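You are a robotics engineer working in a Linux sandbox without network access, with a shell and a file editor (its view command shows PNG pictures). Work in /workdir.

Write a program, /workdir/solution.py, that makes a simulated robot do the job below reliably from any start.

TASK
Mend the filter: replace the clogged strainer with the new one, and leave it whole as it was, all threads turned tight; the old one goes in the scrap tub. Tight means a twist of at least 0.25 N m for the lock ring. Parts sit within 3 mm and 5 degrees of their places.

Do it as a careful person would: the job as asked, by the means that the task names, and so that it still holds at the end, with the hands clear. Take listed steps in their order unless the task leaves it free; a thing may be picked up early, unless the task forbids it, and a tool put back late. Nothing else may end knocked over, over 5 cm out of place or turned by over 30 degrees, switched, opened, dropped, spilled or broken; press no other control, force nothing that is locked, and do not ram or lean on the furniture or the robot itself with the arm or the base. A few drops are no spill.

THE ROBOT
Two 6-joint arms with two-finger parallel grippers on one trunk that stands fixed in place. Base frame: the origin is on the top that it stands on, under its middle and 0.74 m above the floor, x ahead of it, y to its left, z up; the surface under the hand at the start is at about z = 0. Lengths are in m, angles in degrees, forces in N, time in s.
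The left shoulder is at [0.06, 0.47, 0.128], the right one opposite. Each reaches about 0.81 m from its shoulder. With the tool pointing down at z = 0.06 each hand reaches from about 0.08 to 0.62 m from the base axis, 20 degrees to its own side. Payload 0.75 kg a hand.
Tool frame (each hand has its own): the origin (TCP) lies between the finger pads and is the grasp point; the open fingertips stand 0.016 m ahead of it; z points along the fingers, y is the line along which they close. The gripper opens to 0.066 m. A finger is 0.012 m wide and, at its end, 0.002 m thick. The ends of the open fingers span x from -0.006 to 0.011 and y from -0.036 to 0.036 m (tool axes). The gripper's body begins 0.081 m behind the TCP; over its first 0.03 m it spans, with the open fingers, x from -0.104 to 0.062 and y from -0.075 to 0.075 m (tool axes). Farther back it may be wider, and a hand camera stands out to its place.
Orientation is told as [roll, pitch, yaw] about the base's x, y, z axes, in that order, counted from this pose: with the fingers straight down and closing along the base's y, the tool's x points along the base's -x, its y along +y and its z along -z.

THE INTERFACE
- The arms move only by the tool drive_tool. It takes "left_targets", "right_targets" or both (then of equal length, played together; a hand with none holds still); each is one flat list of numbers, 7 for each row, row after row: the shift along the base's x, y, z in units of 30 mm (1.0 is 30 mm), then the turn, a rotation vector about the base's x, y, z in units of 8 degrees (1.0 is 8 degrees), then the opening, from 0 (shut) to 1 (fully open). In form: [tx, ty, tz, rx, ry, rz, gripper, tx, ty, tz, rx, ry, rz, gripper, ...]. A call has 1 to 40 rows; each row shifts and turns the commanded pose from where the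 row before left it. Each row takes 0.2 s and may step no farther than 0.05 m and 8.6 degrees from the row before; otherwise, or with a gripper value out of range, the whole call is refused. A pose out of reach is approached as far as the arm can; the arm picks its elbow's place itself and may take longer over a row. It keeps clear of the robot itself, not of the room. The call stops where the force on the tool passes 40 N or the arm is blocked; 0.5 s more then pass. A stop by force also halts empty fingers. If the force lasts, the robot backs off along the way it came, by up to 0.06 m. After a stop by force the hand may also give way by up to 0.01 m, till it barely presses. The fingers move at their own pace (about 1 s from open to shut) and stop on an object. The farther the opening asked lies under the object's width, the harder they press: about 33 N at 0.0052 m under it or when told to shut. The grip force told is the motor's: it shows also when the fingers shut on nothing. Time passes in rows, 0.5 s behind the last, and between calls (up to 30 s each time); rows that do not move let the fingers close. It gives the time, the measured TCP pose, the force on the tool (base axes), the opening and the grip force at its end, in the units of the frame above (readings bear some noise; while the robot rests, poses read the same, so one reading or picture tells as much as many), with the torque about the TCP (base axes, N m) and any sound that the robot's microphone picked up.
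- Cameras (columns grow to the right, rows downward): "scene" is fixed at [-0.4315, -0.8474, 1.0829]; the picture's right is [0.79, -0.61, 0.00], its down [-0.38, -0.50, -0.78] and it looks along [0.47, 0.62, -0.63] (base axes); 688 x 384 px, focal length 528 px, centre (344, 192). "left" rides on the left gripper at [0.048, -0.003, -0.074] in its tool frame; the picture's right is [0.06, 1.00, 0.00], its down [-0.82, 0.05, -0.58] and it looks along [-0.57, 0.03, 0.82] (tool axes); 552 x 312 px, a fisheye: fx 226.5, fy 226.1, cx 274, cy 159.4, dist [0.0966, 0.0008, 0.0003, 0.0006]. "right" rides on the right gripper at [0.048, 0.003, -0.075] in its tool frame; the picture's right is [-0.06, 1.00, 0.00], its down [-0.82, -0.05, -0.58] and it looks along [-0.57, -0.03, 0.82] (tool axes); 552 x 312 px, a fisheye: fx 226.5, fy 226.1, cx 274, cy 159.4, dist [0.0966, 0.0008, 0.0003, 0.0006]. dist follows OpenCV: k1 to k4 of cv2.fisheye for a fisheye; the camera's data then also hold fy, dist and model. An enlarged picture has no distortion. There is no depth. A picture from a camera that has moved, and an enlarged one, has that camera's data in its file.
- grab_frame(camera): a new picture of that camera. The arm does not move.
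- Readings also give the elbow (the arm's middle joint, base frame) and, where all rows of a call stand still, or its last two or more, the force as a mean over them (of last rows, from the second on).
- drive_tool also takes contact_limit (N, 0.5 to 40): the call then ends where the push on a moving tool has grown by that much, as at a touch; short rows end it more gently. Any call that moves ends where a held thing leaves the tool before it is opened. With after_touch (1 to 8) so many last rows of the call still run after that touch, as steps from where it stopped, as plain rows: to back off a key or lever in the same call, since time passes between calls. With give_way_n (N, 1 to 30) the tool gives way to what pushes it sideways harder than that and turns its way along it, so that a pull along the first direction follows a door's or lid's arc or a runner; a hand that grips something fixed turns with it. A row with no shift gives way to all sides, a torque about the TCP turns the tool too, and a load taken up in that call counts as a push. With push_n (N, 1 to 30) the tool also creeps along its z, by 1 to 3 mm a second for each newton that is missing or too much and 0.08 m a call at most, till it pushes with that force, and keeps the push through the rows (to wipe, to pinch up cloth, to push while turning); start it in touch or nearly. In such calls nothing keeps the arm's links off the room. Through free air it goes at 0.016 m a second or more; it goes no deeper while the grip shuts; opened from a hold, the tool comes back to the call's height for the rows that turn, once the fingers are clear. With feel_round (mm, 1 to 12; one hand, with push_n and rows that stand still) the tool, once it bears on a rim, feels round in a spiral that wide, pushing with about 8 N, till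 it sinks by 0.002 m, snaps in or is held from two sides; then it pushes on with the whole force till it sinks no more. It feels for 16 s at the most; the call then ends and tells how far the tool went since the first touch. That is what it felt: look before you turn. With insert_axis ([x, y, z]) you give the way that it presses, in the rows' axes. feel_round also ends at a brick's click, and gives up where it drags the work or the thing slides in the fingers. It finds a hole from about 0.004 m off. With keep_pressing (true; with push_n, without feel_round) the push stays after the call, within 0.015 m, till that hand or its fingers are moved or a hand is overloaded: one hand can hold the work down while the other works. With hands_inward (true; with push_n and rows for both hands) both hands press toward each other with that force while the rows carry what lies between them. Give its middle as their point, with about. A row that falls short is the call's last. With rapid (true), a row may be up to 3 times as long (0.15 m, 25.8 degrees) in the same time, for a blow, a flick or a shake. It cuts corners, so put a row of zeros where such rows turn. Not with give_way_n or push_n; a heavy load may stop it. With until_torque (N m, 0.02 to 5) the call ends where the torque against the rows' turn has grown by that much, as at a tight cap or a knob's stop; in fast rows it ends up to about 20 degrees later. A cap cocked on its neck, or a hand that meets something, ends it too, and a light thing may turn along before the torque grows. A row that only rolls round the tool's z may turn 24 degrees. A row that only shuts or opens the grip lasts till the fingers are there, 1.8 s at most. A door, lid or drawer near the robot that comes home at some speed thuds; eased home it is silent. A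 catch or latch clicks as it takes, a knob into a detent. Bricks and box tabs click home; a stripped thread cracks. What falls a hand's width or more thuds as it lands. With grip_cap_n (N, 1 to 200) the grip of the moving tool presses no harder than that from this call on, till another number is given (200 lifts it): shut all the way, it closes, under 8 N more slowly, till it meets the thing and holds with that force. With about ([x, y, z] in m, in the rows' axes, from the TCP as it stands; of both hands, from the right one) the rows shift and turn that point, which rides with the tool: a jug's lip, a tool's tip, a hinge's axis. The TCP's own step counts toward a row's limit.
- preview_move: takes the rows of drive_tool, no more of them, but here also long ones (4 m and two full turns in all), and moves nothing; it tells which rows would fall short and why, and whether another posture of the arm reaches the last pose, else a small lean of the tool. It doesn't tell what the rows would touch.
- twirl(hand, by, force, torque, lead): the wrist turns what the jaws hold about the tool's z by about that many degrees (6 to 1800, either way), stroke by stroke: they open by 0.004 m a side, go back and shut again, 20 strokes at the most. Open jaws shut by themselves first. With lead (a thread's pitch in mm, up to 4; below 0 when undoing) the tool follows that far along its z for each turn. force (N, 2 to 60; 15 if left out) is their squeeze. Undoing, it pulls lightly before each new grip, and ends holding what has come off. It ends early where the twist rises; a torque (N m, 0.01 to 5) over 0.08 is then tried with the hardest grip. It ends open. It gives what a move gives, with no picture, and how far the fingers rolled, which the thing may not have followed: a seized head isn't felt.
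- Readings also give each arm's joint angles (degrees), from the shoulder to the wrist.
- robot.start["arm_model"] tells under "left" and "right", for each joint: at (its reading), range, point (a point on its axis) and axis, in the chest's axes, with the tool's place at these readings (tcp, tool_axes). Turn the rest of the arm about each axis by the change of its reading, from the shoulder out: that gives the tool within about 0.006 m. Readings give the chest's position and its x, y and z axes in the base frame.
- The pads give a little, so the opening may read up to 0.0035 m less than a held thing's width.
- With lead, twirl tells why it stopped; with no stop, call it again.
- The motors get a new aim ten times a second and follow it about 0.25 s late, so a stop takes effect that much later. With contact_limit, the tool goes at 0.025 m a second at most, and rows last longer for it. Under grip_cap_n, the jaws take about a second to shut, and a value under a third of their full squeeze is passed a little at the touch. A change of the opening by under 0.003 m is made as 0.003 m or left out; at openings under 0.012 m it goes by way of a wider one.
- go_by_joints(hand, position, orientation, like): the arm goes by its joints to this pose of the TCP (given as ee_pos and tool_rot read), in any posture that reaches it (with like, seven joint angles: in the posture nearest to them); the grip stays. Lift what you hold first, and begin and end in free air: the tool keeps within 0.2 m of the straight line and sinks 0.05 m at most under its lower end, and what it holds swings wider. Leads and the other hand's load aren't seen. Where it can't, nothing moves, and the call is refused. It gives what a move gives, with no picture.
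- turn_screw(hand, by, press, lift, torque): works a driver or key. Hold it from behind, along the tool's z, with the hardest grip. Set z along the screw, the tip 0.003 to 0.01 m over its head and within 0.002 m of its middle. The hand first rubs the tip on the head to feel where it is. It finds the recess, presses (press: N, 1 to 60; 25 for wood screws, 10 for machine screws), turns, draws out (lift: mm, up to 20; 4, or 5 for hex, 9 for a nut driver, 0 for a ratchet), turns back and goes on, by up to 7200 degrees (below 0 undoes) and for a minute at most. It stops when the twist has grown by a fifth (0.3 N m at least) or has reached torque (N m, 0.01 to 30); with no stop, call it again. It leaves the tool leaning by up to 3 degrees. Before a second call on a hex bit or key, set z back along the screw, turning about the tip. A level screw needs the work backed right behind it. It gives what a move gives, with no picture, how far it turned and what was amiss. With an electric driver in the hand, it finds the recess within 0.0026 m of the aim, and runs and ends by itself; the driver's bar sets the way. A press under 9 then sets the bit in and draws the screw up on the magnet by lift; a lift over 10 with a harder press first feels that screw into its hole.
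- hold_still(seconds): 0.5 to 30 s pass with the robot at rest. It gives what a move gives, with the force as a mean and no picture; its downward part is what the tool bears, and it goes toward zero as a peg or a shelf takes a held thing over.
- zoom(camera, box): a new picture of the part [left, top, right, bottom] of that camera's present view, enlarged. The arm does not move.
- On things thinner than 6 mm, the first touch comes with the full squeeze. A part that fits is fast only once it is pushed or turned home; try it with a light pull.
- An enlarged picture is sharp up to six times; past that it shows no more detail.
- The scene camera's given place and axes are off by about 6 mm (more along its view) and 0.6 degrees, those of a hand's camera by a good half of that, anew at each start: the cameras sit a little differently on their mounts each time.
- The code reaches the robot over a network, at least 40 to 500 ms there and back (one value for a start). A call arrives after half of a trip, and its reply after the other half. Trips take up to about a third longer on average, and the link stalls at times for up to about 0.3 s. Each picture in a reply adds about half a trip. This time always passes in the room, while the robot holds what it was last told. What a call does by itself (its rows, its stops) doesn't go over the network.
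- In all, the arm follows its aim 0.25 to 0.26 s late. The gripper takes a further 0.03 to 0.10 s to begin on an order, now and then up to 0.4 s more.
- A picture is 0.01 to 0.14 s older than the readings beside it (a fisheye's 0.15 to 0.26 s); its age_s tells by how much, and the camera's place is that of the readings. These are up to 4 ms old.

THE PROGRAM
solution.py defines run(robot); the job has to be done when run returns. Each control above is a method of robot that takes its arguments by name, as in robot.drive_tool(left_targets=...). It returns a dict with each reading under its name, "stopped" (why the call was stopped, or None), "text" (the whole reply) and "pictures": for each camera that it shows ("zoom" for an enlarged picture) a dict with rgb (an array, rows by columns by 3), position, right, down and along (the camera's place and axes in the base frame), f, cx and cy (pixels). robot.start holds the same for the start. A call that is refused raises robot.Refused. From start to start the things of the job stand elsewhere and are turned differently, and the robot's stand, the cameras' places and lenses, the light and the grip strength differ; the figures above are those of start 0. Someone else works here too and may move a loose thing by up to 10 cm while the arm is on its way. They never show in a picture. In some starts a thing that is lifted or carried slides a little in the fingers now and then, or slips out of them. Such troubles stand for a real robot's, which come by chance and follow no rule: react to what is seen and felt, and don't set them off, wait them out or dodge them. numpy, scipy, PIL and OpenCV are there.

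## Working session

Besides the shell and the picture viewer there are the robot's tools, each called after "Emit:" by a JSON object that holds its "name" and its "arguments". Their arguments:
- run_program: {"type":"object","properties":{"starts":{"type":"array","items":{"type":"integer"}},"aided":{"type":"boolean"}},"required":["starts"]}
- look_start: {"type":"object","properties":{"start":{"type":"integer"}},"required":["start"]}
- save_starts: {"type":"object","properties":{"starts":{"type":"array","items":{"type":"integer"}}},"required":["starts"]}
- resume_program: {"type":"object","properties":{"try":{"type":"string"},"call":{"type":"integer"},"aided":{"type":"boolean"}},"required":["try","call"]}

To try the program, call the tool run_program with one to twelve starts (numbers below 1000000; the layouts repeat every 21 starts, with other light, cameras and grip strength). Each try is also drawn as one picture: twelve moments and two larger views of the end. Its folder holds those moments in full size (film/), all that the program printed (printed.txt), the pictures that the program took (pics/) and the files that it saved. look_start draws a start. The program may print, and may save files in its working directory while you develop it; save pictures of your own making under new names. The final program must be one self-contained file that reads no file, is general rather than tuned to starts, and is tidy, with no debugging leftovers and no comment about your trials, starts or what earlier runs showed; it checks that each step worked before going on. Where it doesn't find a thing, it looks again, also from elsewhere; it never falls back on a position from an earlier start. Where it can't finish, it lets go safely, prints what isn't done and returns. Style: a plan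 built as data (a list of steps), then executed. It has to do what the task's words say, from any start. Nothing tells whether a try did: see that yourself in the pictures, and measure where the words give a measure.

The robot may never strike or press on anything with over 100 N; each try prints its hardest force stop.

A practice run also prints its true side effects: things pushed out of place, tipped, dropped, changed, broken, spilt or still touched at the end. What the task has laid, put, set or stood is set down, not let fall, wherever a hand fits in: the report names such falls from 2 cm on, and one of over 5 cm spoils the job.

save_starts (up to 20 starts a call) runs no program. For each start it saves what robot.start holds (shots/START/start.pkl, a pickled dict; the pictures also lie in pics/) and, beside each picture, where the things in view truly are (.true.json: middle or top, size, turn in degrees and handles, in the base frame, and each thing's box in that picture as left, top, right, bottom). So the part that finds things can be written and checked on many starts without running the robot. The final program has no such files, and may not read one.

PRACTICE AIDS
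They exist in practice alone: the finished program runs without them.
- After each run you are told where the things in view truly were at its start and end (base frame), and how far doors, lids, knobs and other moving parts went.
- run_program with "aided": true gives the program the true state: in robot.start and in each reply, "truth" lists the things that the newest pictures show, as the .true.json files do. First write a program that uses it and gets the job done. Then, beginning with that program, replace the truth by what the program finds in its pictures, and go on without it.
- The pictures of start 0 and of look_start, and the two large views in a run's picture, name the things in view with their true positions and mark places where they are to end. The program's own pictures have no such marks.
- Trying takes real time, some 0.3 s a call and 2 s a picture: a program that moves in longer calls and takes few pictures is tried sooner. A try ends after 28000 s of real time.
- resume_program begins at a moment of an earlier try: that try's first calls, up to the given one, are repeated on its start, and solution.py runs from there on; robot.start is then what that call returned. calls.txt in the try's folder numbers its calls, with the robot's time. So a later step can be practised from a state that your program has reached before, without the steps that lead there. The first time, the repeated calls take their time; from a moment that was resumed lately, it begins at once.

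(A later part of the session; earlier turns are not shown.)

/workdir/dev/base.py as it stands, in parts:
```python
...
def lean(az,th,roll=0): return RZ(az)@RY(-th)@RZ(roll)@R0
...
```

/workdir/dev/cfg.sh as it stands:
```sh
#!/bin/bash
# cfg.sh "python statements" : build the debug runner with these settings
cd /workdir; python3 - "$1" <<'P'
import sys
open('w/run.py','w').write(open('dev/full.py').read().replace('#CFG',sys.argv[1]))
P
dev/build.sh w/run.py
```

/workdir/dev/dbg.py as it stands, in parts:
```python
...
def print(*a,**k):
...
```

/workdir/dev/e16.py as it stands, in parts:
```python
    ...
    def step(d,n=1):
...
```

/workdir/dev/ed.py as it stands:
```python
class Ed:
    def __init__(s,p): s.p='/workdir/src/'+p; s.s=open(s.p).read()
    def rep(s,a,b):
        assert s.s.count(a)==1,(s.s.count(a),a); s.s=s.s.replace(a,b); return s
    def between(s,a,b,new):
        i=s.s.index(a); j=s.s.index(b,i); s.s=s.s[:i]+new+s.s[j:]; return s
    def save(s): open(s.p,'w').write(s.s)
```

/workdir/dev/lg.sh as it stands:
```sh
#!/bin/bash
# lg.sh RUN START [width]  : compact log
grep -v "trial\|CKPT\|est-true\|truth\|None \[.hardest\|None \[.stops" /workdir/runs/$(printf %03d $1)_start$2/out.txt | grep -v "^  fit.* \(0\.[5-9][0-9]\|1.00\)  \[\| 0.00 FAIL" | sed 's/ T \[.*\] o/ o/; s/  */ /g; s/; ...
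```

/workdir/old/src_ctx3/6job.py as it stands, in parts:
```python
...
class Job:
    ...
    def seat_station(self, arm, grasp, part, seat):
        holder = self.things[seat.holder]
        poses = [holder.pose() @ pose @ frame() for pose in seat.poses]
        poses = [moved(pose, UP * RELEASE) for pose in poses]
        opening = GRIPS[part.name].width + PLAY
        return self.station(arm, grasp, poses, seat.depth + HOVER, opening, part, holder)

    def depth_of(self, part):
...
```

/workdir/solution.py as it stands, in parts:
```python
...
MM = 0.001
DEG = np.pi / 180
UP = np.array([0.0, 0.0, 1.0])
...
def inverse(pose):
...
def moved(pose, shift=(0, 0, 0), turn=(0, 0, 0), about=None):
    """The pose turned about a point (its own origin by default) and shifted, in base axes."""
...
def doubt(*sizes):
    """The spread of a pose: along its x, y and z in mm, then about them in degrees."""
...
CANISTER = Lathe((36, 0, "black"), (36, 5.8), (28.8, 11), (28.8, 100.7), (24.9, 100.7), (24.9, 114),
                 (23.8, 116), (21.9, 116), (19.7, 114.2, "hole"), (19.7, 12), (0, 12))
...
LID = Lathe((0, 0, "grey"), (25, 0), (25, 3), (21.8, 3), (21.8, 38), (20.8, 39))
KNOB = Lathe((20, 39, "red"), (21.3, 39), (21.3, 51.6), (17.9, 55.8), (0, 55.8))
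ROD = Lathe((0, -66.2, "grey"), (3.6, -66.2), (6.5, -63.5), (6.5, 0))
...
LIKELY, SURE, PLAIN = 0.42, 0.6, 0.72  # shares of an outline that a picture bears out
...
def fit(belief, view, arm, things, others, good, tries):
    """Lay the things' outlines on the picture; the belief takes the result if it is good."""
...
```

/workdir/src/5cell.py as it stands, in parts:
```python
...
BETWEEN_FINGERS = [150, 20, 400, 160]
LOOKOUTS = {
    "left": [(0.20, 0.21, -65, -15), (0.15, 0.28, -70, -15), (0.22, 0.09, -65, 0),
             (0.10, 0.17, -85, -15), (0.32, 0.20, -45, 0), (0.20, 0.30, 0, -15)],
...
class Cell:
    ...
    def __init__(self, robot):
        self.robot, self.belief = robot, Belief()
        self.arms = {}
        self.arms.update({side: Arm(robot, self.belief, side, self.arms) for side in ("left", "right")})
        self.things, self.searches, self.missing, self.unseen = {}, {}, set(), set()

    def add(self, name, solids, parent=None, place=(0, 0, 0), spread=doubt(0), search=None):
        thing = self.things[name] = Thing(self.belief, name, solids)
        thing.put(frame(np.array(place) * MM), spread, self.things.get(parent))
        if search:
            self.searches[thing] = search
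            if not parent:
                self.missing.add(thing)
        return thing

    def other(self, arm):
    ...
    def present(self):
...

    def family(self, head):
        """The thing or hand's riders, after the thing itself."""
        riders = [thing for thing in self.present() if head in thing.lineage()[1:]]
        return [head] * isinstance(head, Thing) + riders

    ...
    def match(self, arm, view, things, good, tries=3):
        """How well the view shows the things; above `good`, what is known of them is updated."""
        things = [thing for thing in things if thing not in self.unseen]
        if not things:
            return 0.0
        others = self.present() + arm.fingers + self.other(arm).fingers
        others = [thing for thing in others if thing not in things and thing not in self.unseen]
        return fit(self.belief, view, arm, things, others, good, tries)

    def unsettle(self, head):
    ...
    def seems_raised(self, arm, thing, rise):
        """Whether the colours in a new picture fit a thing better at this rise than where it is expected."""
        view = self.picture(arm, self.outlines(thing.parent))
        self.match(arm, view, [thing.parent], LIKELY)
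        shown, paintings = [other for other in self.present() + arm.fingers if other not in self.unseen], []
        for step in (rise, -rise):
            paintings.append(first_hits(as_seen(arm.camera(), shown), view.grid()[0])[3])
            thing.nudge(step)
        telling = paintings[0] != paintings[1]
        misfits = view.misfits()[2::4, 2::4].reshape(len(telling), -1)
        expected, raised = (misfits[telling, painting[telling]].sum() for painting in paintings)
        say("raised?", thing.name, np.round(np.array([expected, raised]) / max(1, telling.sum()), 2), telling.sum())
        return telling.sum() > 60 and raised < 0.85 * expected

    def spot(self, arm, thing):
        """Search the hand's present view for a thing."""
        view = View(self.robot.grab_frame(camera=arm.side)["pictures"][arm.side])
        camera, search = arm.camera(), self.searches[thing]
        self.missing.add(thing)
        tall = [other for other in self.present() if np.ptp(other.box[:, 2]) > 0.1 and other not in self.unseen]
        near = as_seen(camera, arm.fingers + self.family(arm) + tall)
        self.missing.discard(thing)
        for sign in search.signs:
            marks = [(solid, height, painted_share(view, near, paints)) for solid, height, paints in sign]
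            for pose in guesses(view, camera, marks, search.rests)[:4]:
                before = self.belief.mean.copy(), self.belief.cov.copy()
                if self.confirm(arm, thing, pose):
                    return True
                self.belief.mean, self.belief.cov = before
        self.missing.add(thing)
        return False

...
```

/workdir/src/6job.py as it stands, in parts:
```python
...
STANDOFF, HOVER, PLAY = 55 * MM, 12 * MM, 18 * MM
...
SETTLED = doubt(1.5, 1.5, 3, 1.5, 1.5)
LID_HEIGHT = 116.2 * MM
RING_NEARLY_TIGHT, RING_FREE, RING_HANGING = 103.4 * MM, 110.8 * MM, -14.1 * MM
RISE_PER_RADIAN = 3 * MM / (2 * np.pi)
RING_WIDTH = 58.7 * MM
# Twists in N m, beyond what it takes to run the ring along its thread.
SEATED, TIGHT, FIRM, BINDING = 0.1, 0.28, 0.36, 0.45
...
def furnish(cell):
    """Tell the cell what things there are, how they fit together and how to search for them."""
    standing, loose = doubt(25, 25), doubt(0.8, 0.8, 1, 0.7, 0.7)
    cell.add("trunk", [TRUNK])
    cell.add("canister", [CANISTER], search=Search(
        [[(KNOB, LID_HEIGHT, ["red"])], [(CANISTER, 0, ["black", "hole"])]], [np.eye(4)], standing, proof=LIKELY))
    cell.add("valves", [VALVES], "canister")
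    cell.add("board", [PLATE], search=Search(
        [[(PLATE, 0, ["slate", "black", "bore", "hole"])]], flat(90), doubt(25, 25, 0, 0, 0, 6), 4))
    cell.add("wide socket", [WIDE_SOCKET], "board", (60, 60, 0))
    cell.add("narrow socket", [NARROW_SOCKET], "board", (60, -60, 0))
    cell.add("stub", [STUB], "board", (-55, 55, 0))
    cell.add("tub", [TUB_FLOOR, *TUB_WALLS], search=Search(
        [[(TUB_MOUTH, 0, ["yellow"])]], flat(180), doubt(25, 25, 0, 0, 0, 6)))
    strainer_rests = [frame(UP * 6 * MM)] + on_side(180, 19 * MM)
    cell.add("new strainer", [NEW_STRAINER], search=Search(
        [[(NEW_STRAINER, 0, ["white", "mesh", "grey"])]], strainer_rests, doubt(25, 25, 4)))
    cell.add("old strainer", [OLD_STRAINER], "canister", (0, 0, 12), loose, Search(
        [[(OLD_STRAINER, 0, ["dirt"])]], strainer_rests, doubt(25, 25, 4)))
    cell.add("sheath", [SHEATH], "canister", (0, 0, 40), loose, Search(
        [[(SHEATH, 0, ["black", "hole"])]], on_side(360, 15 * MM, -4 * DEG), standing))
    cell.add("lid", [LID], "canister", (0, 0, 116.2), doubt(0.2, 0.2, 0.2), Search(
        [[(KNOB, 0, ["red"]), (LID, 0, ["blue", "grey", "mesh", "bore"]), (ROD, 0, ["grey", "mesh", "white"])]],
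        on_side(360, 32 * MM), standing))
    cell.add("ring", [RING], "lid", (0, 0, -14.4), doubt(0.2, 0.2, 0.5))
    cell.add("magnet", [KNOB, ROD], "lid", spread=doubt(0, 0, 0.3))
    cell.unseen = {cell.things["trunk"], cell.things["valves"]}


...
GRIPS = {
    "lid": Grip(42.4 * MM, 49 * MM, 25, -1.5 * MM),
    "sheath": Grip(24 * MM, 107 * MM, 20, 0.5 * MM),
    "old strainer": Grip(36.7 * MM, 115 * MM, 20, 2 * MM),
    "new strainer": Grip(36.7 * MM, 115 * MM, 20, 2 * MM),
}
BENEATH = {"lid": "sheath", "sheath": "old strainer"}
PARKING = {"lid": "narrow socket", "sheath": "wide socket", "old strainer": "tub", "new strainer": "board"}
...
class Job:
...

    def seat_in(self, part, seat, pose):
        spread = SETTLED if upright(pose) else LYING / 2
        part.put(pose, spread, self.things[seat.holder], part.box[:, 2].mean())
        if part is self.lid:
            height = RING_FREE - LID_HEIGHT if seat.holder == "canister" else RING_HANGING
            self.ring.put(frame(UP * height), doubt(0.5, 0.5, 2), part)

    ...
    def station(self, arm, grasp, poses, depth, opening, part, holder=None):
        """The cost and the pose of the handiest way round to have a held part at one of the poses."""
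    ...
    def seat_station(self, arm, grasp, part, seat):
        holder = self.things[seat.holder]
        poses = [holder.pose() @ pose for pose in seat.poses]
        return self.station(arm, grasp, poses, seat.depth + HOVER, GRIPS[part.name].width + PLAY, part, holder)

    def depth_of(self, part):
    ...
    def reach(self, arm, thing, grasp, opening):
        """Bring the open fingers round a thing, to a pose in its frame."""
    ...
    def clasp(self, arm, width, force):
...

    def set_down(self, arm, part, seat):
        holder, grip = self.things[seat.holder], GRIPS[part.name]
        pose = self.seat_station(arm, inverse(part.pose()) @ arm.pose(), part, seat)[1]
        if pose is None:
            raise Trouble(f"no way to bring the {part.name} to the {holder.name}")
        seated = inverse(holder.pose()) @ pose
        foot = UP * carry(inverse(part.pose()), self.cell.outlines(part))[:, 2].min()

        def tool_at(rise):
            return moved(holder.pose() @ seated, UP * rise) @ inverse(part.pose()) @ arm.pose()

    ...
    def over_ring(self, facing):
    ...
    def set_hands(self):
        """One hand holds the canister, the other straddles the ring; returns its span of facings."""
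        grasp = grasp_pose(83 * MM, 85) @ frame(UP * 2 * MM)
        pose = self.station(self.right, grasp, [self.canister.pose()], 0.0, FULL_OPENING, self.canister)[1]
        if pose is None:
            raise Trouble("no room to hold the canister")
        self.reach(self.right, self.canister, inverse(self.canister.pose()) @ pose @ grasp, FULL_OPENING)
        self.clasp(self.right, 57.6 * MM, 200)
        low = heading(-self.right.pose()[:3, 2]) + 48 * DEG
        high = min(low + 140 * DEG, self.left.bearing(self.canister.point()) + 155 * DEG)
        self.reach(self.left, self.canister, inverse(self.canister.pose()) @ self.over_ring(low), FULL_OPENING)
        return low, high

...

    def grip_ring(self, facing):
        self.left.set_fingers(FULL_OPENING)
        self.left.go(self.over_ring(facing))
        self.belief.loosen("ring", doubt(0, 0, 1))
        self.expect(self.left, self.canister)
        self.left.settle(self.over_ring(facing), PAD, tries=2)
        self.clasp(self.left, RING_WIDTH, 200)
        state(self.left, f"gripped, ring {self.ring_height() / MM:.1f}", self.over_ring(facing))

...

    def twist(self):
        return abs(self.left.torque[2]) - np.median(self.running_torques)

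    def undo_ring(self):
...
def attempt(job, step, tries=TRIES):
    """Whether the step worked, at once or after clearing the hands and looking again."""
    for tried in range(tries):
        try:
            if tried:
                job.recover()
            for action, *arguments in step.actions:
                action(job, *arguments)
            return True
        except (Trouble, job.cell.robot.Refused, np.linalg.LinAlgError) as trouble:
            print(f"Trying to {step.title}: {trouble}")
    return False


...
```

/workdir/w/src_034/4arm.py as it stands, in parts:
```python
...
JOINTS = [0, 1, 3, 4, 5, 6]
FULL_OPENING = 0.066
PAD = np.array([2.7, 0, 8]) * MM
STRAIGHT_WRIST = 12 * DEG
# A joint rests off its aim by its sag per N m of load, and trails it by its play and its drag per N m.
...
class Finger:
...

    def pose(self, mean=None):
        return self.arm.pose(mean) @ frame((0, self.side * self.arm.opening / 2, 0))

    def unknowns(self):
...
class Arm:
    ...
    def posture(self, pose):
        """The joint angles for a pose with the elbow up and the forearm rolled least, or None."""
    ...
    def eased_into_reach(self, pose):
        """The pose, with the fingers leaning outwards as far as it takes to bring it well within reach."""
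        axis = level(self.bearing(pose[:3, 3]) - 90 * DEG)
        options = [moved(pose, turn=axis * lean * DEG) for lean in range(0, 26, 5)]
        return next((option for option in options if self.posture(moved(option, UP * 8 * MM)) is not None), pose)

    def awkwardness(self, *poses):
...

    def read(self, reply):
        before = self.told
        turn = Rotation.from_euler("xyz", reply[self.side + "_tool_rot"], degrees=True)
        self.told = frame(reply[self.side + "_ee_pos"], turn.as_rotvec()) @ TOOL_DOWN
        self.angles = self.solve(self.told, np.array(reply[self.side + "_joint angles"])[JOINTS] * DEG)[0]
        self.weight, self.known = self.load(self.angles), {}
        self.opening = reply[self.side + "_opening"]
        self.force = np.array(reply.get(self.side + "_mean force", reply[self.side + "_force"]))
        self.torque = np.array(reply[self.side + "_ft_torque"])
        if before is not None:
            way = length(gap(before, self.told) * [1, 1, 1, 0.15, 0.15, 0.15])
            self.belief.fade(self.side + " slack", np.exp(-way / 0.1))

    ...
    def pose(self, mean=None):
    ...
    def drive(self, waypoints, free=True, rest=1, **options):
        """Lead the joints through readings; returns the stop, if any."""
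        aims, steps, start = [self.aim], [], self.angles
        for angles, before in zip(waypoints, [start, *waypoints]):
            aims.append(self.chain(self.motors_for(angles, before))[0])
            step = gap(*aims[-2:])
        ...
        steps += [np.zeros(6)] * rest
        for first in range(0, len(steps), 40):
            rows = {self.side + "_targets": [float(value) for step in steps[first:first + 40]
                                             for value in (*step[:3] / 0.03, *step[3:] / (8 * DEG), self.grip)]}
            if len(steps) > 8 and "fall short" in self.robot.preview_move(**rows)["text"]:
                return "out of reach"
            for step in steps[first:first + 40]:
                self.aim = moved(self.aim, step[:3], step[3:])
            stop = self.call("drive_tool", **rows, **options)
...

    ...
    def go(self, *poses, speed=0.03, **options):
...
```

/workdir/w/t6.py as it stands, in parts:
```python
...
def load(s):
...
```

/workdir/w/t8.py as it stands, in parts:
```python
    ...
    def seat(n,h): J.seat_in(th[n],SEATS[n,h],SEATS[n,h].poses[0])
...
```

```bash
cd /workdir && cp -r src w/src_044 && cd dev && python3 - <<'E'
from ed import Ed
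import re
def ed(f): return Ed(f)
s=open('/workdir/src/2shapes.py').read()
if not s.startswith('\n\n'): open('/workdir/src/2shapes.py','w').write('\n'+s)
s=open('/workdir/src/4arm.py').read()
if not s.startswith('\n\n'): open('/workdir/src/4arm.py','w').write('\n'+s)
Ed('4arm.py').rep('''        options = [moved(pose, turn=axis * lean * DEG) for lean in range(0, 26, 5)]
        return next((option for option in options if self.posture(moved(option, UP * 8 * MM)) is not None), pose)
''','''        for lean in range(0, 26, 5):
            leaning = moved(pose, turn=axis * lean * DEG)
            if self.posture(moved(leaning, UP * 8 * MM)) is not None:
                return leaning
        return pose
''').rep('''            rows = {self.side + "_targets": [float(value) for step in steps[first:first + 40]
                                             for value in (*step[:3] / 0.03, *step[3:] / (8 * DEG), self.grip)]}
''','''            batch = steps[first:first + 40]
            rows = {self.side + "_targets": [float(x) for step in batch for x in (*step / ROW_UNITS, self.grip)]}
'''.replace('''rows = {self.side + "_targets": [float(x) for step in batch for x in (*step / ROW_UNITS, self.grip)]}''',
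'''targets = [float(value) for step in batch for value in (*step / ROW_UNITS, self.grip)]
            rows = {self.side + "_targets": targets}''')).rep('''            for step in steps[first:first + 40]:
                self.aim''','''            for step in batch:
                self.aim''').rep('''FULL_OPENING = 0.066
PAD = np.array([2.7, 0, 8]) * MM
''','''ROW_UNITS = np.repeat([30 * MM, 8 * DEG], 3)
FULL_OPENING = 66 * MM
PAD = np.array([2.7, 0, 8]) * MM  # the middle of the pads' ends, in the tool's frame
''').rep('''    def read(self, reply):
''','''    def read(self, reply):
        """Take in a reply's readings; the farther the hand has gone, the less its last slack holds."""
''').rep('''    def pose(self, mean=None):
        error = self.misreading''','''    def pose(self, mean=None):
        """The tool's true pose, as far as the errors of the readings are known."""
        error = self.misreading''').save()
Ed('5cell.py').rep('''        tall = [other for other in self.present() if np.ptp(other.box[:, 2]) > 0.1 and other not in self.unseen]
''','''        tall = [other for other in self.visible() if np.ptp(other.box[:, 2]) > 0.1]
''').rep('''    def family(self, head):''','''    def visible(self):
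        return [thing for thing in self.present() if thing not in self.unseen]

    def family(self, head):''').rep('''        others = self.present() + arm.fingers + self.other(arm).fingers
        others = [thing for thing in others if thing not in things and thing not in self.unseen]
        return fit(self.belief, view, arm, things, others, good, tries)
''','''        others = self.visible() + arm.fingers + self.other(arm).fingers
        others = [thing for thing in others if thing not in things]
        return fit(self.belief, view, arm, things, others, good, tries)
''').rep('''        shown, paintings = [other for other in self.present() + arm.fingers if other not in self.unseen], []
''','''        shown, paintings = self.visible() + arm.fingers, []
''').rep('''    def add(self, name, solids, parent=None, place=(0, 0, 0), spread=doubt(0), search=None):
''','''    def add(self, name, solids, parent=None, place=(0, 0, 0), spread=doubt(0), search=None):
        """A new thing, at a place (mm) on its parent; one that stands free is missing till it is found."""
''').rep('''        self.things, self.searches, self.missing, self.unseen = {}, {}, set(), set()
''','''        self.things, self.searches, self.missing = {}, {}, set()
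        self.unseen = set()  # rooms to keep out of, which are not looked for in pictures
''').rep('''LOOKOUTS = {
''','''# Places to look from and to wait at: x, y, facing and lean.
LOOKOUTS = {
''').save()
Ed('6job.py').rep('''        [[(KNOB, LID_HEIGHT, ["red"])], [(CANISTER, 0, ["black", "hole"])]], [np.eye(4)], standing, proof=LIKELY))
''','''        [[(KNOB, LID_HEIGHT, ["red"])], [(CANISTER, 0, ["black", "hole"])]],
        [np.eye(4)], standing, proof=LIKELY))
''').rep('''        [[(KNOB, 0, ["red"]), (LID, 0, ["blue", "grey", "mesh", "bore"]), (ROD, 0, ["grey", "mesh", "white"])]],
        on_side''','''        [[(KNOB, 0, ["red"]), (LID, 0, ["blue", "grey", "mesh", "bore"]),
          (ROD, 0, ["grey", "mesh", "white"])]], on_side''').rep('''        self.reach(self.left, self.canister, inverse(self.canister.pose()) @ self.over_ring(low), FULL_OPENING)
''','''        straddle = inverse(self.canister.pose()) @ self.over_ring(low)
        self.reach(self.left, self.canister, straddle, FULL_OPENING)
''').rep('''        self.clasp(self.right, 57.6 * MM, 200)
''','''        self.clasp(self.right, CANISTER_WIDTH, HARDEST_GRIP)
''').rep('''self.clasp(self.left, RING_WIDTH, 200)''','''self.clasp(self.left, RING_WIDTH, HARDEST_GRIP)''').rep('''RING_WIDTH = 58.7 * MM
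''','''RING_WIDTH, CANISTER_WIDTH = 58.7 * MM, 57.6 * MM
HARDEST_GRIP = 200
''').rep('''    def set_down(self, arm, part, seat):
''','''    def set_down(self, arm, part, seat):
        """Line a held part up over its seat, lower it in stages under watch, and let go."""
''').rep('''    def grip_ring(self, facing):
''','''    def grip_ring(self, facing):
        """Take the ring anew, after a look at how high it stands."""
''').rep('''    def seat_in(self, part, seat, pose):
''','''    def seat_in(self, part, seat, pose):
        """Expect a part in a seat from now on."""
''').rep('''    def twist(self):
''','''    def twist(self):
        """The twist on the ring beyond that of running it along its thread."""
''').rep('''np.linalg.LinAlgError) as trouble''','''ValueError) as trouble''').rep('''BENEATH = {''','''BENEATH = {''').rep('''LID_HEIGHT = 116.2 * MM
RING_NEARLY_TIGHT, RING_FREE, RING_HANGING = 103.4 * MM, 110.8 * MM, -14.1 * MM
''','''# Heights over the canister's foot, and that of a loose ring hanging on the lifted lid.
LID_HEIGHT, RING_NEARLY_TIGHT, RING_FREE = 116.2 * MM, 103.4 * MM, 110.8 * MM
RING_HANGING = -14.1 * MM
''').save()
E
cd /workdir; grep -n "pitch\b" src/6job.py | head; dev/build.sh; awk 'length>110{print FILENAME": "FNR": "length}' solution.py; grep -n -B3 -A2 '^# -----' solution.py | grep -c '^[0-9]*-$'; python3 - <<'E'
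import numpy as np
print(issubclass(np.linalg.LinAlgError,ValueError))
E
```

```text
solution.py: 1361: 111
18
True
```

```bash
cd /workdir && sed -n 1361p solution.py && cd dev && python3 - <<'E'
from ed import Ed
Ed('6job.py').rep('''        return self.station(arm, grasp, poses, seat.depth + HOVER, GRIPS[part.name].width + PLAY, part, holder)
''','''        opening = GRIPS[part.name].width + PLAY
        return self.station(arm, grasp, poses, seat.depth + HOVER, opening, part, holder)
''').save()
E
cd /workdir; dev/cfg.sh ''; awk 'length>110{print FILENAME": "FNR": "length}' src/*.py
```

```text
        return self.station(arm, grasp, poses, seat.depth + HOVER, GRIPS[part.name].width + PLAY, part, holder)
src/5cell.py: 125: 116
src/6job.py: 479: 127
```

Emit:
{"name": "run_program", "arguments": {"starts": [85,75,78,81,45,48]}}

```text
start 85: the program ran to its end; ended at 1015 s after 620 calls; force stops 0; side effects: none; picture: runs/045_start85/film.png
truly, at the start (base frame, m): filter canister middle [0.254, 0.066, 0.058], turned -108.0 degrees; strainer middle [0.141, -0.206, 0.018], turned 85.0 degrees; filter lid middle [0.254, 0.066, 0.136], turned -108.0 degrees; lock ring middle [0.254, 0.066, 0.112], turned -108.0 degrees; red magnet middle [0.254, 0.066, 0.111], turned -108.0 degrees; scrap tub top [0.221, 0.273, 0.004], turned -81.0 degrees; service board middle [0.315, -0.204, 0.027], turned -96.0 degrees; leaflet middle [0.514, 0.375, 0.133], turned -103.0 degrees; scrap tub middle [0.221, 0.273, 0.025], turned -81.0 degrees
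truly, at the end (base frame, m): filter canister middle [0.25, 0.062, 0.058], turned -112.0 degrees; strainer middle [0.25, 0.062, 0.072], turned -21.0 degrees; filter lid middle [0.251, 0.062, 0.136], turned -99.0 degrees; lock ring middle [0.25, 0.062, 0.112], turned -3.0 degrees; red magnet middle [0.251, 0.062, 0.111], turned -101.0 degrees; clogged strainer middle [0.22, 0.28, 0.023], turned -171.0 degrees; scrap tub top [0.221, 0.273, 0.004], turned -81.0 degrees; scrap tub middle [0.221, 0.273, 0.025], turned -81.0 degrees; service board middle [0.314, -0.203, 0.027], turned -96.0 degrees; leaflet middle [0.514, 0.375, 0.133], turned -103.0 degrees
Trying to undo the ring and take off the lid with the magnet: the lid does not come out alone
DONE

start 75: the program ran to its end; ended at 1303 s after 650 calls; force stops 0; side effects: none; picture: runs/045_start75/film.png
truly, at the start (base frame, m): filter canister middle [0.186, 0.079, 0.058], turned -86.0 degrees; strainer middle [0.032, -0.245, 0.019], turned -93.0 degrees; filter lid middle [0.186, 0.079, 0.136], turned -86.0 degrees; lock ring middle [0.186, 0.079, 0.112], turned -86.0 degrees; red magnet middle [0.186, 0.079, 0.111], turned -86.0 degrees; scrap tub top [0.163, 0.283, 0.004], turned -85.0 degrees; leaflet middle [0.425, 0.358, 0.133], turned -96.0 degrees; plug middle [0.592, -0.66, 0.134], turned -90.0 degrees; scrap tub middle [0.163, 0.283, 0.025], turned -85.0 degrees; service board middle [0.217, -0.235, 0.027], turned -92.0 degrees
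truly, at the end (base frame, m): filter canister middle [0.192, 0.086, 0.058], turned -88.0 degrees; strainer middle [0.192, 0.087, 0.072], turned 100.0 degrees; filter lid middle [0.192, 0.086, 0.136], turned -71.0 degrees; lock ring middle [0.192, 0.086, 0.112], turned -37.0 degrees; red magnet middle [0.192, 0.086, 0.111], turned -71.0 degrees; clogged strainer middle [0.162, 0.291, 0.023], turned -175.0 degrees; scrap tub top [0.163, 0.283, 0.004], turned -85.0 degrees; scrap tub middle [0.163, 0.283, 0.025], turned -85.0 degrees; service board middle [0.217, -0.235, 0.027], turned -92.0 degrees; leaflet middle [0.425, 0.358, 0.133], turned -96.0 degrees
Trying to put the new strainer in: the right arm was stopped: stopped in row 12 (right hand): the held thing left the tool; the commanded pose is now the measured one
Trying to put the new strainer in: the right arm was stopped: stopped in row 6 (right hand): the held thing left the tool; the commanded pose is now the measured one
Trying to put the new strainer in: the right arm was stopped: stopped in row 4 (right hand): the held thing left the tool; the commanded pose is now the measured one
DONE

start 78: the program ran to its end; ended at 1014 s after 499 calls; force stops 0; side effects: none; picture: runs/045_start78/film.png
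truly, at the start (base frame, m): filter canister middle [0.27, 0.091, 0.058], turned -91.0 degrees; strainer middle [0.122, -0.258, 0.019], turned 99.0 degrees; filter lid middle [0.27, 0.091, 0.136], turned -91.0 degrees; lock ring middle [0.27, 0.091, 0.112], turned -91.0 degrees; red magnet middle [0.27, 0.091, 0.111], turned -91.0 degrees; scrap tub top [0.274, 0.298, 0.004], turned -96.0 degrees; scrap tub middle [0.274, 0.298, 0.025], turned -96.0 degrees; leaflet middle [0.552, 0.379, 0.133], turned -106.0 degrees; service board middle [0.309, -0.222, 0.027], turned -84.0 degrees
truly, at the end (base frame, m): filter canister middle [0.269, 0.099, 0.058], turned -90.0 degrees; strainer middle [0.269, 0.1, 0.072], turned 42.0 degrees; filter lid middle [0.269, 0.1, 0.136], turned -95.0 degrees; lock ring middle [0.269, 0.099, 0.112], turned -60.0 degrees; red magnet middle [0.269, 0.1, 0.111], turned -95.0 degrees; clogged strainer middle [0.275, 0.294, 0.023], turned -5.0 degrees; scrap tub top [0.274, 0.298, 0.004], turned -96.0 degrees; scrap tub middle [0.274, 0.298, 0.025], turned -96.0 degrees; service board middle [0.309, -0.222, 0.027], turned -84.0 degrees; leaflet middle [0.552, 0.379, 0.133], turned -106.0 degrees
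DONE

start 81: the program ran to its end; ended at 1421 s after 667 calls; force stops 0; side effects: none; picture: runs/045_start81/film.png
truly, at the start (base frame, m): filter canister middle [0.245, 0.008, 0.058], turned -73.0 degrees; strainer middle [0.31, -0.084, 0.018], turned 167.0 degrees; filter lid middle [0.245, 0.008, 0.136], turned -73.0 degrees; lock ring middle [0.245, 0.008, 0.112], turned -73.0 degrees; red magnet middle [0.245, 0.008, 0.111], turned -73.0 degrees; scrap tub top [0.213, 0.219, 0.004], turned -79.0 degrees; leaflet middle [0.444, 0.383, 0.133], turned -100.0 degrees; scrap tub middle [0.213, 0.219, 0.025], turned -79.0 degrees; service board middle [0.24, -0.247, 0.027], turned -89.0 degrees
truly, at the end (base frame, m): filter canister middle [0.24, 0.005, 0.058], turned -69.0 degrees; strainer middle [0.24, 0.005, 0.072], turned -31.0 degrees; filter lid middle [0.241, 0.005, 0.136], turned -63.0 degrees; lock ring middle [0.24, 0.005, 0.112], turned -173.0 degrees; red magnet middle [0.241, 0.005, 0.111], turned -67.0 degrees; clogged strainer middle [0.217, 0.229, 0.023], turned -170.0 degrees; scrap tub top [0.213, 0.219, 0.004], turned -79.0 degrees; scrap tub middle [0.213, 0.219, 0.025], turned -79.0 degrees; service board middle [0.239, -0.249, 0.027], turned -89.0 degrees; leaflet middle [0.444, 0.383, 0.133], turned -100.0 degrees
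Trying to undo the ring and take off the lid with the magnet: the right arm was stopped: stopped in row 14 (right hand): the held thing left the tool; the commanded pose is now the measured one
Trying to undo the ring and take off the lid with the magnet: the lid does not come out alone
DONE

start 45: the program ran to its end; ended at 773 s after 461 calls; force stops 0; side effects: none; picture: runs/045_start45/film.png
truly, at the start (base frame, m): filter canister middle [0.257, 0.055, 0.058], turned -93.0 degrees; strainer middle [0.124, -0.248, 0.069], turned -157.0 degrees; filter lid middle [0.257, 0.055, 0.136], turned -93.0 degrees; lock ring middle [0.257, 0.055, 0.112], turned -93.0 degrees; red magnet middle [0.257, 0.055, 0.111], turned -93.0 degrees; scrap tub top [0.169, 0.248, 0.004], turned -82.0 degrees; leaflet middle [0.436, 0.415, 0.133], turned -81.0 degrees; service board middle [0.191, -0.229, 0.027], turned -66.0 degrees; scrap tub middle [0.169, 0.248, 0.025], turned -82.0 degrees
truly, at the end (base frame, m): filter canister middle [0.257, 0.062, 0.058], turned -89.0 degrees; filter lid middle [0.257, 0.062, 0.136], turned -91.0 degrees; lock ring middle [0.257, 0.062, 0.112], turned -89.0 degrees; red magnet middle [0.257, 0.062, 0.111], turned -91.0 degrees; clogged strainer middle [0.156, 0.255, 0.022], turned 10.0 degrees; scrap tub top [0.169, 0.248, 0.004], turned -82.0 degrees; scrap tub middle [0.169, 0.248, 0.025], turned -82.0 degrees; service board middle [0.191, -0.229, 0.027], turned -66.0 degrees; leaflet middle [0.436, 0.415, 0.133], turned -81.0 degrees
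DONE

start 48: the program ran to its end; ended at 590 s after 373 calls; force stops 0; side effects: none; picture: runs/045_start48/film.png
truly, at the start (base frame, m): filter canister middle [0.199, 0.03, 0.058], turned -88.0 degrees; strainer middle [0.103, -0.276, 0.069], turned -33.0 degrees; filter lid middle [0.199, 0.03, 0.136], turned -88.0 degrees; lock ring middle [0.199, 0.03, 0.112], turned -88.0 degrees; red magnet middle [0.199, 0.03, 0.111], turned -88.0 degrees; scrap tub top [0.122, 0.223, 0.004], turned -89.0 degrees; leaflet middle [0.403, 0.369, 0.133], turned -89.0 degrees; scrap tub middle [0.122, 0.223, 0.025], turned -89.0 degrees; service board middle [0.147, -0.25, 0.027], turned -81.0 degrees
truly, at the end (base frame, m): filter canister middle [0.193, 0.025, 0.058], turned -82.0 degrees; strainer middle [0.104, -0.276, 0.069], turned -33.0 degrees; magnet sheath middle [0.197, -0.181, 0.064], turned -89.0 degrees; filter lid middle [0.216, -0.299, 0.094], turned -68.0 degrees; lock ring middle [0.216, -0.3, 0.071], turned 96.0 degrees; red magnet middle [0.216, -0.299, 0.07], turned -74.0 degrees; clogged strainer middle [0.193, 0.026, 0.072], turned -82.0 degrees; scrap tub top [0.122, 0.223, 0.004], turned -89.0 degrees; service board middle [0.147, -0.25, 0.027], turned -81.0 degrees; leaflet middle [0.403, 0.369, 0.133], turned -89.0 degrees; scrap tub middle [0.122, 0.223, 0.025], turned -89.0 degrees
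Trying to undo the ring and take off the lid with the magnet: the lid does not come out alone
Trying to lay the clogged strainer in the tub: the left arm was stopped: stopped in row 5 (left hand): the arm was blocked (upper arm on something outside); the commanded pose is now the measured one
Trying to lay the clogged strainer in the tub: the left arm was stopped: stopped in row 5 (left hand): the arm was blocked (upper arm on something outside); the commanded pose is now the measured one
Trying to lay the clogged strainer in the tub: the left arm was stopped: stopped in row 5 (left hand): the arm was blocked (upper arm on something outside); the commanded pose is now the measured one
Trying to lay the clogged strainer in the tub: the left arm was stopped: stopped in row 5 (left hand): the arm was blocked (upper arm on something outside); the commanded pose is now the measured one
Trying to lay the clogged strainer in the tub: the left arm was stopped: stopped in row 5 (left hand): the arm was blocked (upper arm on something outside); the commanded pose is now the measured one
GAVE UP 3
```

```bash
cd /workdir; dev/lg.sh 45 48 200 | sed -n '/== 3/,$p' | head -60
```

```text
== 3 lay the clogged strainer in the tub call 274
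 # 276 drive_tool stopped in row 5 (left hand): the arm was blocked (upper arm on something outside)
!! 276 Trying to lay the clogged strainer in the tub: the left arm was stopped: stopped in row 5 (left hand): the arm was blocked (upper arm on something outside)
 # 277 hold_still None ['the left upper arm leant on something, up to 4 N']
 # 278 drive_tool None ['the left upper arm leant on something, up to 4 N']
 # 301 drive_tool stopped in row 5 (left hand): the arm was blocked (upper arm on something outside)
!! 301 Trying to lay the clogged strainer in the tub: the left arm was stopped: stopped in row 5 (left hand): the arm was blocked (upper arm on something outside)
 # 324 drive_tool stopped in row 5 (left hand): the arm was blocked (upper arm on something outside)
!! 324 Trying to lay the clogged strainer in the tub: the left arm was stopped: stopped in row 5 (left hand): the arm was blocked (upper arm on something outside)
 # 349 drive_tool stopped in row 5 (left hand): the arm was blocked (upper arm on something outside)
!! 349 Trying to lay the clogged strainer in the tub: the left arm was stopped: stopped in row 5 (left hand): the arm was blocked (upper arm on something outside)
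 # 373 drive_tool stopped in row 5 (left hand): the arm was blocked (upper arm on something outside)
!! 373 Trying to lay the clogged strainer in the tub: the left arm was stopped: stopped in row 5 (left hand): the arm was blocked (upper arm on something outside)
!! 373 GAVE UP 3
```

View /workdir/runs/045_start48/film.png

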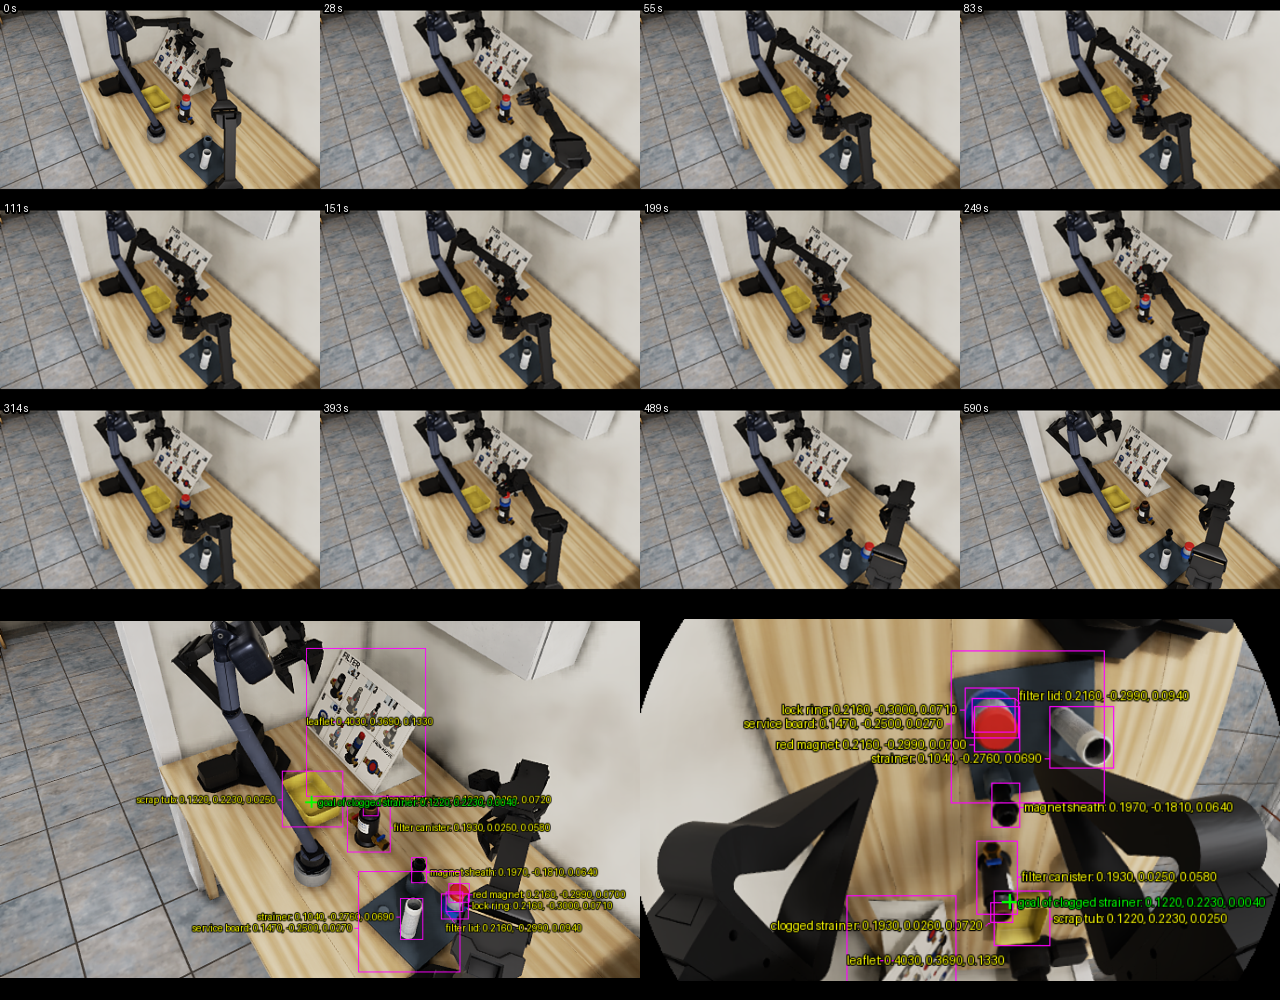

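```bash
cd /workdir && python3 - <<'E'
import pickle,numpy as np
np.set_printoptions(precision=3,suppress=True,linewidth=170)
L=pickle.load(open('runs/045_start48/log.pkl','rb'))
for i in list(range(272,280))+[300,301]:
    n,kw,r=L[i]
    print(i,n,{k:(len(v)//7 if 'targets' in k else v) for k,v in kw.items()},r.get('left_joint angles'),r.get('left_elbow'),r.get('left_ee_pos'),r.get('left_force'))
print(L[276][2]['text'])
print(L[0][2]['arm_model']['left'])
E
ls runs/045_start48/film; cat runs/045_start48/printed.txt | tail -3; tail -3 runs/045_start48/calls.txt
```

```text
272 drive_tool {'right_targets': 1} [46.0, -29.2, 0.0, 104.1, -2.1, 103.6, -39.8] [-0.0061, 0.5379, 0.419] [0.2043, 0.3309, 0.2979] [0.1, -0.1, -0.1]
273 drive_tool {'right_targets': 6} [46.0, -29.2, 0.0, 104.1, -2.1, 103.6, -39.8] [-0.0061, 0.5379, 0.419] [0.2043, 0.3309, 0.2979] [1.3, 0.4, 0.5]
274 zoom {'camera': 'right', 'box': [190, 0, 354, 144]} None None None None
275 preview_move {'left_targets': 22} None None None None
276 drive_tool {'left_targets': 22} [45.7, -40.6, 0.0, 104.4, -2.5, 104.0, -39.9] [-0.045, 0.5782, 0.3939] [0.1786, 0.3607, 0.332] [0.7, 2.1, -0.8]
277 hold_still {'seconds': 1} [45.7, -40.6, 0.0, 104.4, -2.6, 104.0, -39.9] [-0.045, 0.5782, 0.3939] [0.1787, 0.3606, 0.332] [1.4, 1.5, 0.6]
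278 drive_tool {'left_targets': 1} [45.7, -40.6, 0.0, 104.4, -2.6, 104.0, -39.9] [-0.045, 0.5782, 0.3939] [0.1787, 0.3606, 0.332] [0.7, 1.2, -0.9]
279 drive_tool {'left_targets': 4} [46.7, -29.1, 0.0, 103.9, -1.8, 103.6, -40.2] [-0.004, 0.538, 0.4192] [0.2025, 0.3276, 0.2984] [-0.7, 1.4, -2.0]
300 preview_move {'left_targets': 22} None None None None
301 drive_tool {'left_targets': 22} [46.3, -40.2, 0.0, 103.6, -2.2, 104.0, -39.9] [-0.0429, 0.5769, 0.396] [0.1781, 0.3569, 0.3353] [0.8, 2.1, -0.9]
time_s: 466.8
left_ee_pos: [0.1786, 0.3607, 0.332]
left_tool_rot: [9.7, -7.9, -85.4]
left_force: [0.7, 2.1, -0.8]
left_ft_torque: [-0.03, 0.07, -0.09]
left_opening: 0.0661
left_finger_force: 0.0
left_joint angles: [45.7, -40.6, 0.0, 104.4, -2.5, 104.0, -39.9]
left_elbow: [-0.045, 0.5782, 0.3939]
right_ee_pos: [0.1843, -0.2001, 0.1756]
right_tool_rot: [1.6, -26.6, 67.7]
right_force: [-0.4, -0.5, -0.1]
right_ft_torque: [0.03, 0.01, 0.01]
right_opening: 0.0415
right_finger_force: 0.1
right_joint angles: [62.6, -27.1, 0.0, 130.2, 5.0, 50.7, -7.8]
right_elbow: [0.0222, -0.5442, 0.4219]
left joints allow a turn about the tool's z of: [130.0, -210.0]
the left upper arm leant on something, up to 23 N
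chest position: [0.0001, -0.0002, 0.128]
chest axes: [[1.0, 0.0, 0.0], [0.0, 1.0, 0.0], [0.0, 0.0, 1.0]]
stops so far: 1
stopped in row 5 (left hand): the arm was blocked (upper arm on something outside); the commanded pose is now the measured one
{'at': [38.32, -2.05, 0.01, 88.68, 0.05, 94.54, 38.01], 'range': [[-175.0, 175.0], [-104.0, 70.0], [0.0, 0.0], [2.0, 178.0], [-175.0, 175.0], [-105.0, 126.0], [-175.0, 175.0]], 'point': [[0.06, 0.47, -0.048], [0.06, 0.47, 0.0], [0.06, 0.47, 0.0], [0.0983, 0.4397, 0.302], [0.2549, 0.3159, 0.3137], [0.3332, 0.254, 0.3196], [0.3315, 0.2553, 0.2149]], 'axis': [[0.0, 0.0, -1.0], [0.6201, 0.7845, 0.0], [0.0, 0.0, 0.0], [0.6201, 0.7845, 0.0], [-0.7832, 0.619, -0.0588], [0.6201, 0.7845, -0.0008], [0.0165, -0.012, 0.9998]], 'slides': [False, False, False, False, False, False, False], 'tcp': [0.33, 0.2564, 0.1199], 'tool_axes': [[-0.9999, 0.0046, 0.0157], [0.0048, 0.9999, 0.0119], [-0.0157, 0.012, -0.9998]]}
00_0s.png
01_28s.png
02_55s.png
03_83s.png
04_111s.png
05_151s.png
06_199s.png
07_249s.png
08_314s.png
09_393s.png
10_489s.png
11_590s.png
Trying to lay the clogged strainer in the tub: the left arm was stopped: stopped in row 5 (left hand): the arm was blocked (upper arm on something outside); the commanded pose is now the measured one
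Trying to lay the clogged strainer in the tub: the left arm was stopped: stopped in row 5 (left hand): the arm was blocked (upper arm on something outside); the commanded pose is now the measured one
GAVE UP 3
371 586.2 s drive_tool
372 588.1 s preview_move
373 589.5 s drive_tool
```

```bash
cd /workdir && python3 - <<'E'
import pickle,numpy as np,glob
np.set_printoptions(precision=3,suppress=True,linewidth=170)
for f in sorted(glob.glob('runs/0[234]*/log.pkl')):
    try: L=pickle.load(open(f,'rb'))
    except Exception as e: continue
    E=np.array([r['left_elbow'] for n,kw,r in L if 'left_elbow' in r]); R=np.array([r['right_elbow'] for n,kw,r in L if 'right_elbow' in r])
    lean=[i for i,(n,kw,r) in enumerate(L) if 'leant' in r.get('text','') or 'outside' in r.get('text','')]
    if len(L)>250: print(f[5:-8],'L minx %.3f maxy %.3f'%(E[:,0].min(),E[:,1].max()),'R minx %.3f miny %.3f'%(R[:,0].min(),R[:,1].min()),lean[:5])
E
```

```text
020_start0 L minx 0.030 maxy 0.549 R minx -0.033 miny -0.572 []
021_start0 L minx 0.004 maxy 0.515 R minx -0.035 miny -0.569 []
021_start12 L minx 0.002 maxy 0.514 R minx -0.043 miny -0.550 []
021_start5 L minx -0.012 maxy 0.614 R minx -0.015 miny -0.560 [283, 284]
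025_start5 L minx -0.007 maxy 0.535 R minx -0.020 miny -0.515 []
026_start12 L minx -0.006 maxy 0.563 R minx -0.093 miny -0.616 []
026_start5 L minx -0.006 maxy 0.536 R minx -0.039 miny -0.589 []
028_start1 L minx -0.007 maxy 0.539 R minx -0.002 miny -0.504 []
028_start18 L minx -0.006 maxy 0.540 R minx -0.035 miny -0.604 []
028_start2 L minx -0.010 maxy 0.538 R minx -0.035 miny -0.539 []
028_start3 L minx -0.007 maxy 0.538 R minx -0.032 miny -0.586 []
032_start25 L minx -0.008 maxy 0.539 R minx -0.040 miny -0.598 []
032_start27 L minx -0.006 maxy 0.537 R minx -0.077 miny -0.599 []
032_start28 L minx -0.010 maxy 0.539 R minx -0.062 miny -0.561 []
032_start29 L minx -0.007 maxy 0.539 R minx -0.014 miny -0.574 []
034_start30 L minx -0.003 maxy 0.537 R minx -0.051 miny -0.528 []
034_start31 L minx -0.008 maxy 0.538 R minx -0.048 miny -0.616 []
034_start34 L minx -0.007 maxy 0.536 R minx -0.030 miny -0.608 []
034_start35 L minx -0.007 maxy 0.538 R minx -0.039 miny -0.548 []
034_start49 L minx -0.008 maxy 0.537 R minx -0.062 miny -0.561 []
034_start57 L minx -0.008 maxy 0.540 R minx -0.014 miny -0.528 []
035_start38 L minx -0.009 maxy 0.538 R minx 0.010 miny -0.506 []
036_start24 L minx -0.006 maxy 0.538 R minx -0.034 miny -0.587 []
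036_start26 L minx -0.008 maxy 0.537 R minx -0.039 miny -0.588 []
036_start32 L minx -0.010 maxy 0.539 R minx -0.045 miny -0.553 []
036_start37 L minx -0.011 maxy 0.538 R minx -0.003 miny -0.507 []
036_start40 L minx -0.008 maxy 0.550 R minx -0.064 miny -0.617 []
036_start54 L minx -0.009 maxy 0.560 R minx -0.061 miny -0.558 []
042_start37 L minx -0.010 maxy 0.539 R minx 0.009 miny -0.507 []
043_start52 L minx -0.009 maxy 0.539 R minx -0.061 miny -0.615 []
043_start70 L minx -0.008 maxy 0.538 R minx -0.062 miny -0.630 []
045_start45 L minx -0.007 maxy 0.538 R minx -0.034 miny -0.586 []
045_start48 L minx -0.045 maxy 0.578 R minx -0.075 miny -0.544 [276, 277, 278, 301, 324]
045_start75 L minx -0.008 maxy 0.564 R minx -0.097 miny -0.564 []
045_start78 L minx -0.009 maxy 0.546 R minx -0.014 miny -0.529 []
045_start81 L minx -0.008 maxy 0.539 R minx -0.066 miny -0.557 []
045_start85 L minx -0.006 maxy 0.540 R minx -0.001 miny -0.506 []
```

```bash
cd /workdir && ls shots | tr '\n' ' '; ls shots/0 shots/0/pics 2>/dev/null; python3 - <<'E'
import glob,cv2,numpy as np
ims=[]
for s in range(20):
    f=glob.glob(f'shots/{s}/pics/*scene.png') or glob.glob(f'shots/{s}/*scene.png')
    im=cv2.resize(cv2.imread(f[0]),(480,268),interpolation=cv2.INTER_AREA); cv2.putText(im,str(s),(5,25),0,0.9,(0,0,255),2); ims.append(im)
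cv2.imwrite('w/a.png',np.vstack([np.hstack(ims[i:i+4]) for i in range(0,20,4)]))
E
```

```text
0 1 10 11 12 13 14 15 16 17 18 19 2 21 22 23 3 33 36 39 4 43 5 6 64 7 8 9 shots/0:
pics
start.pkl

shots/0/pics:
000_left.json
000_left.png
000_left.true.json
000_right.json
000_right.png
000_right.true.json
000_scene.json
000_scene.png
000_scene.true.json
```

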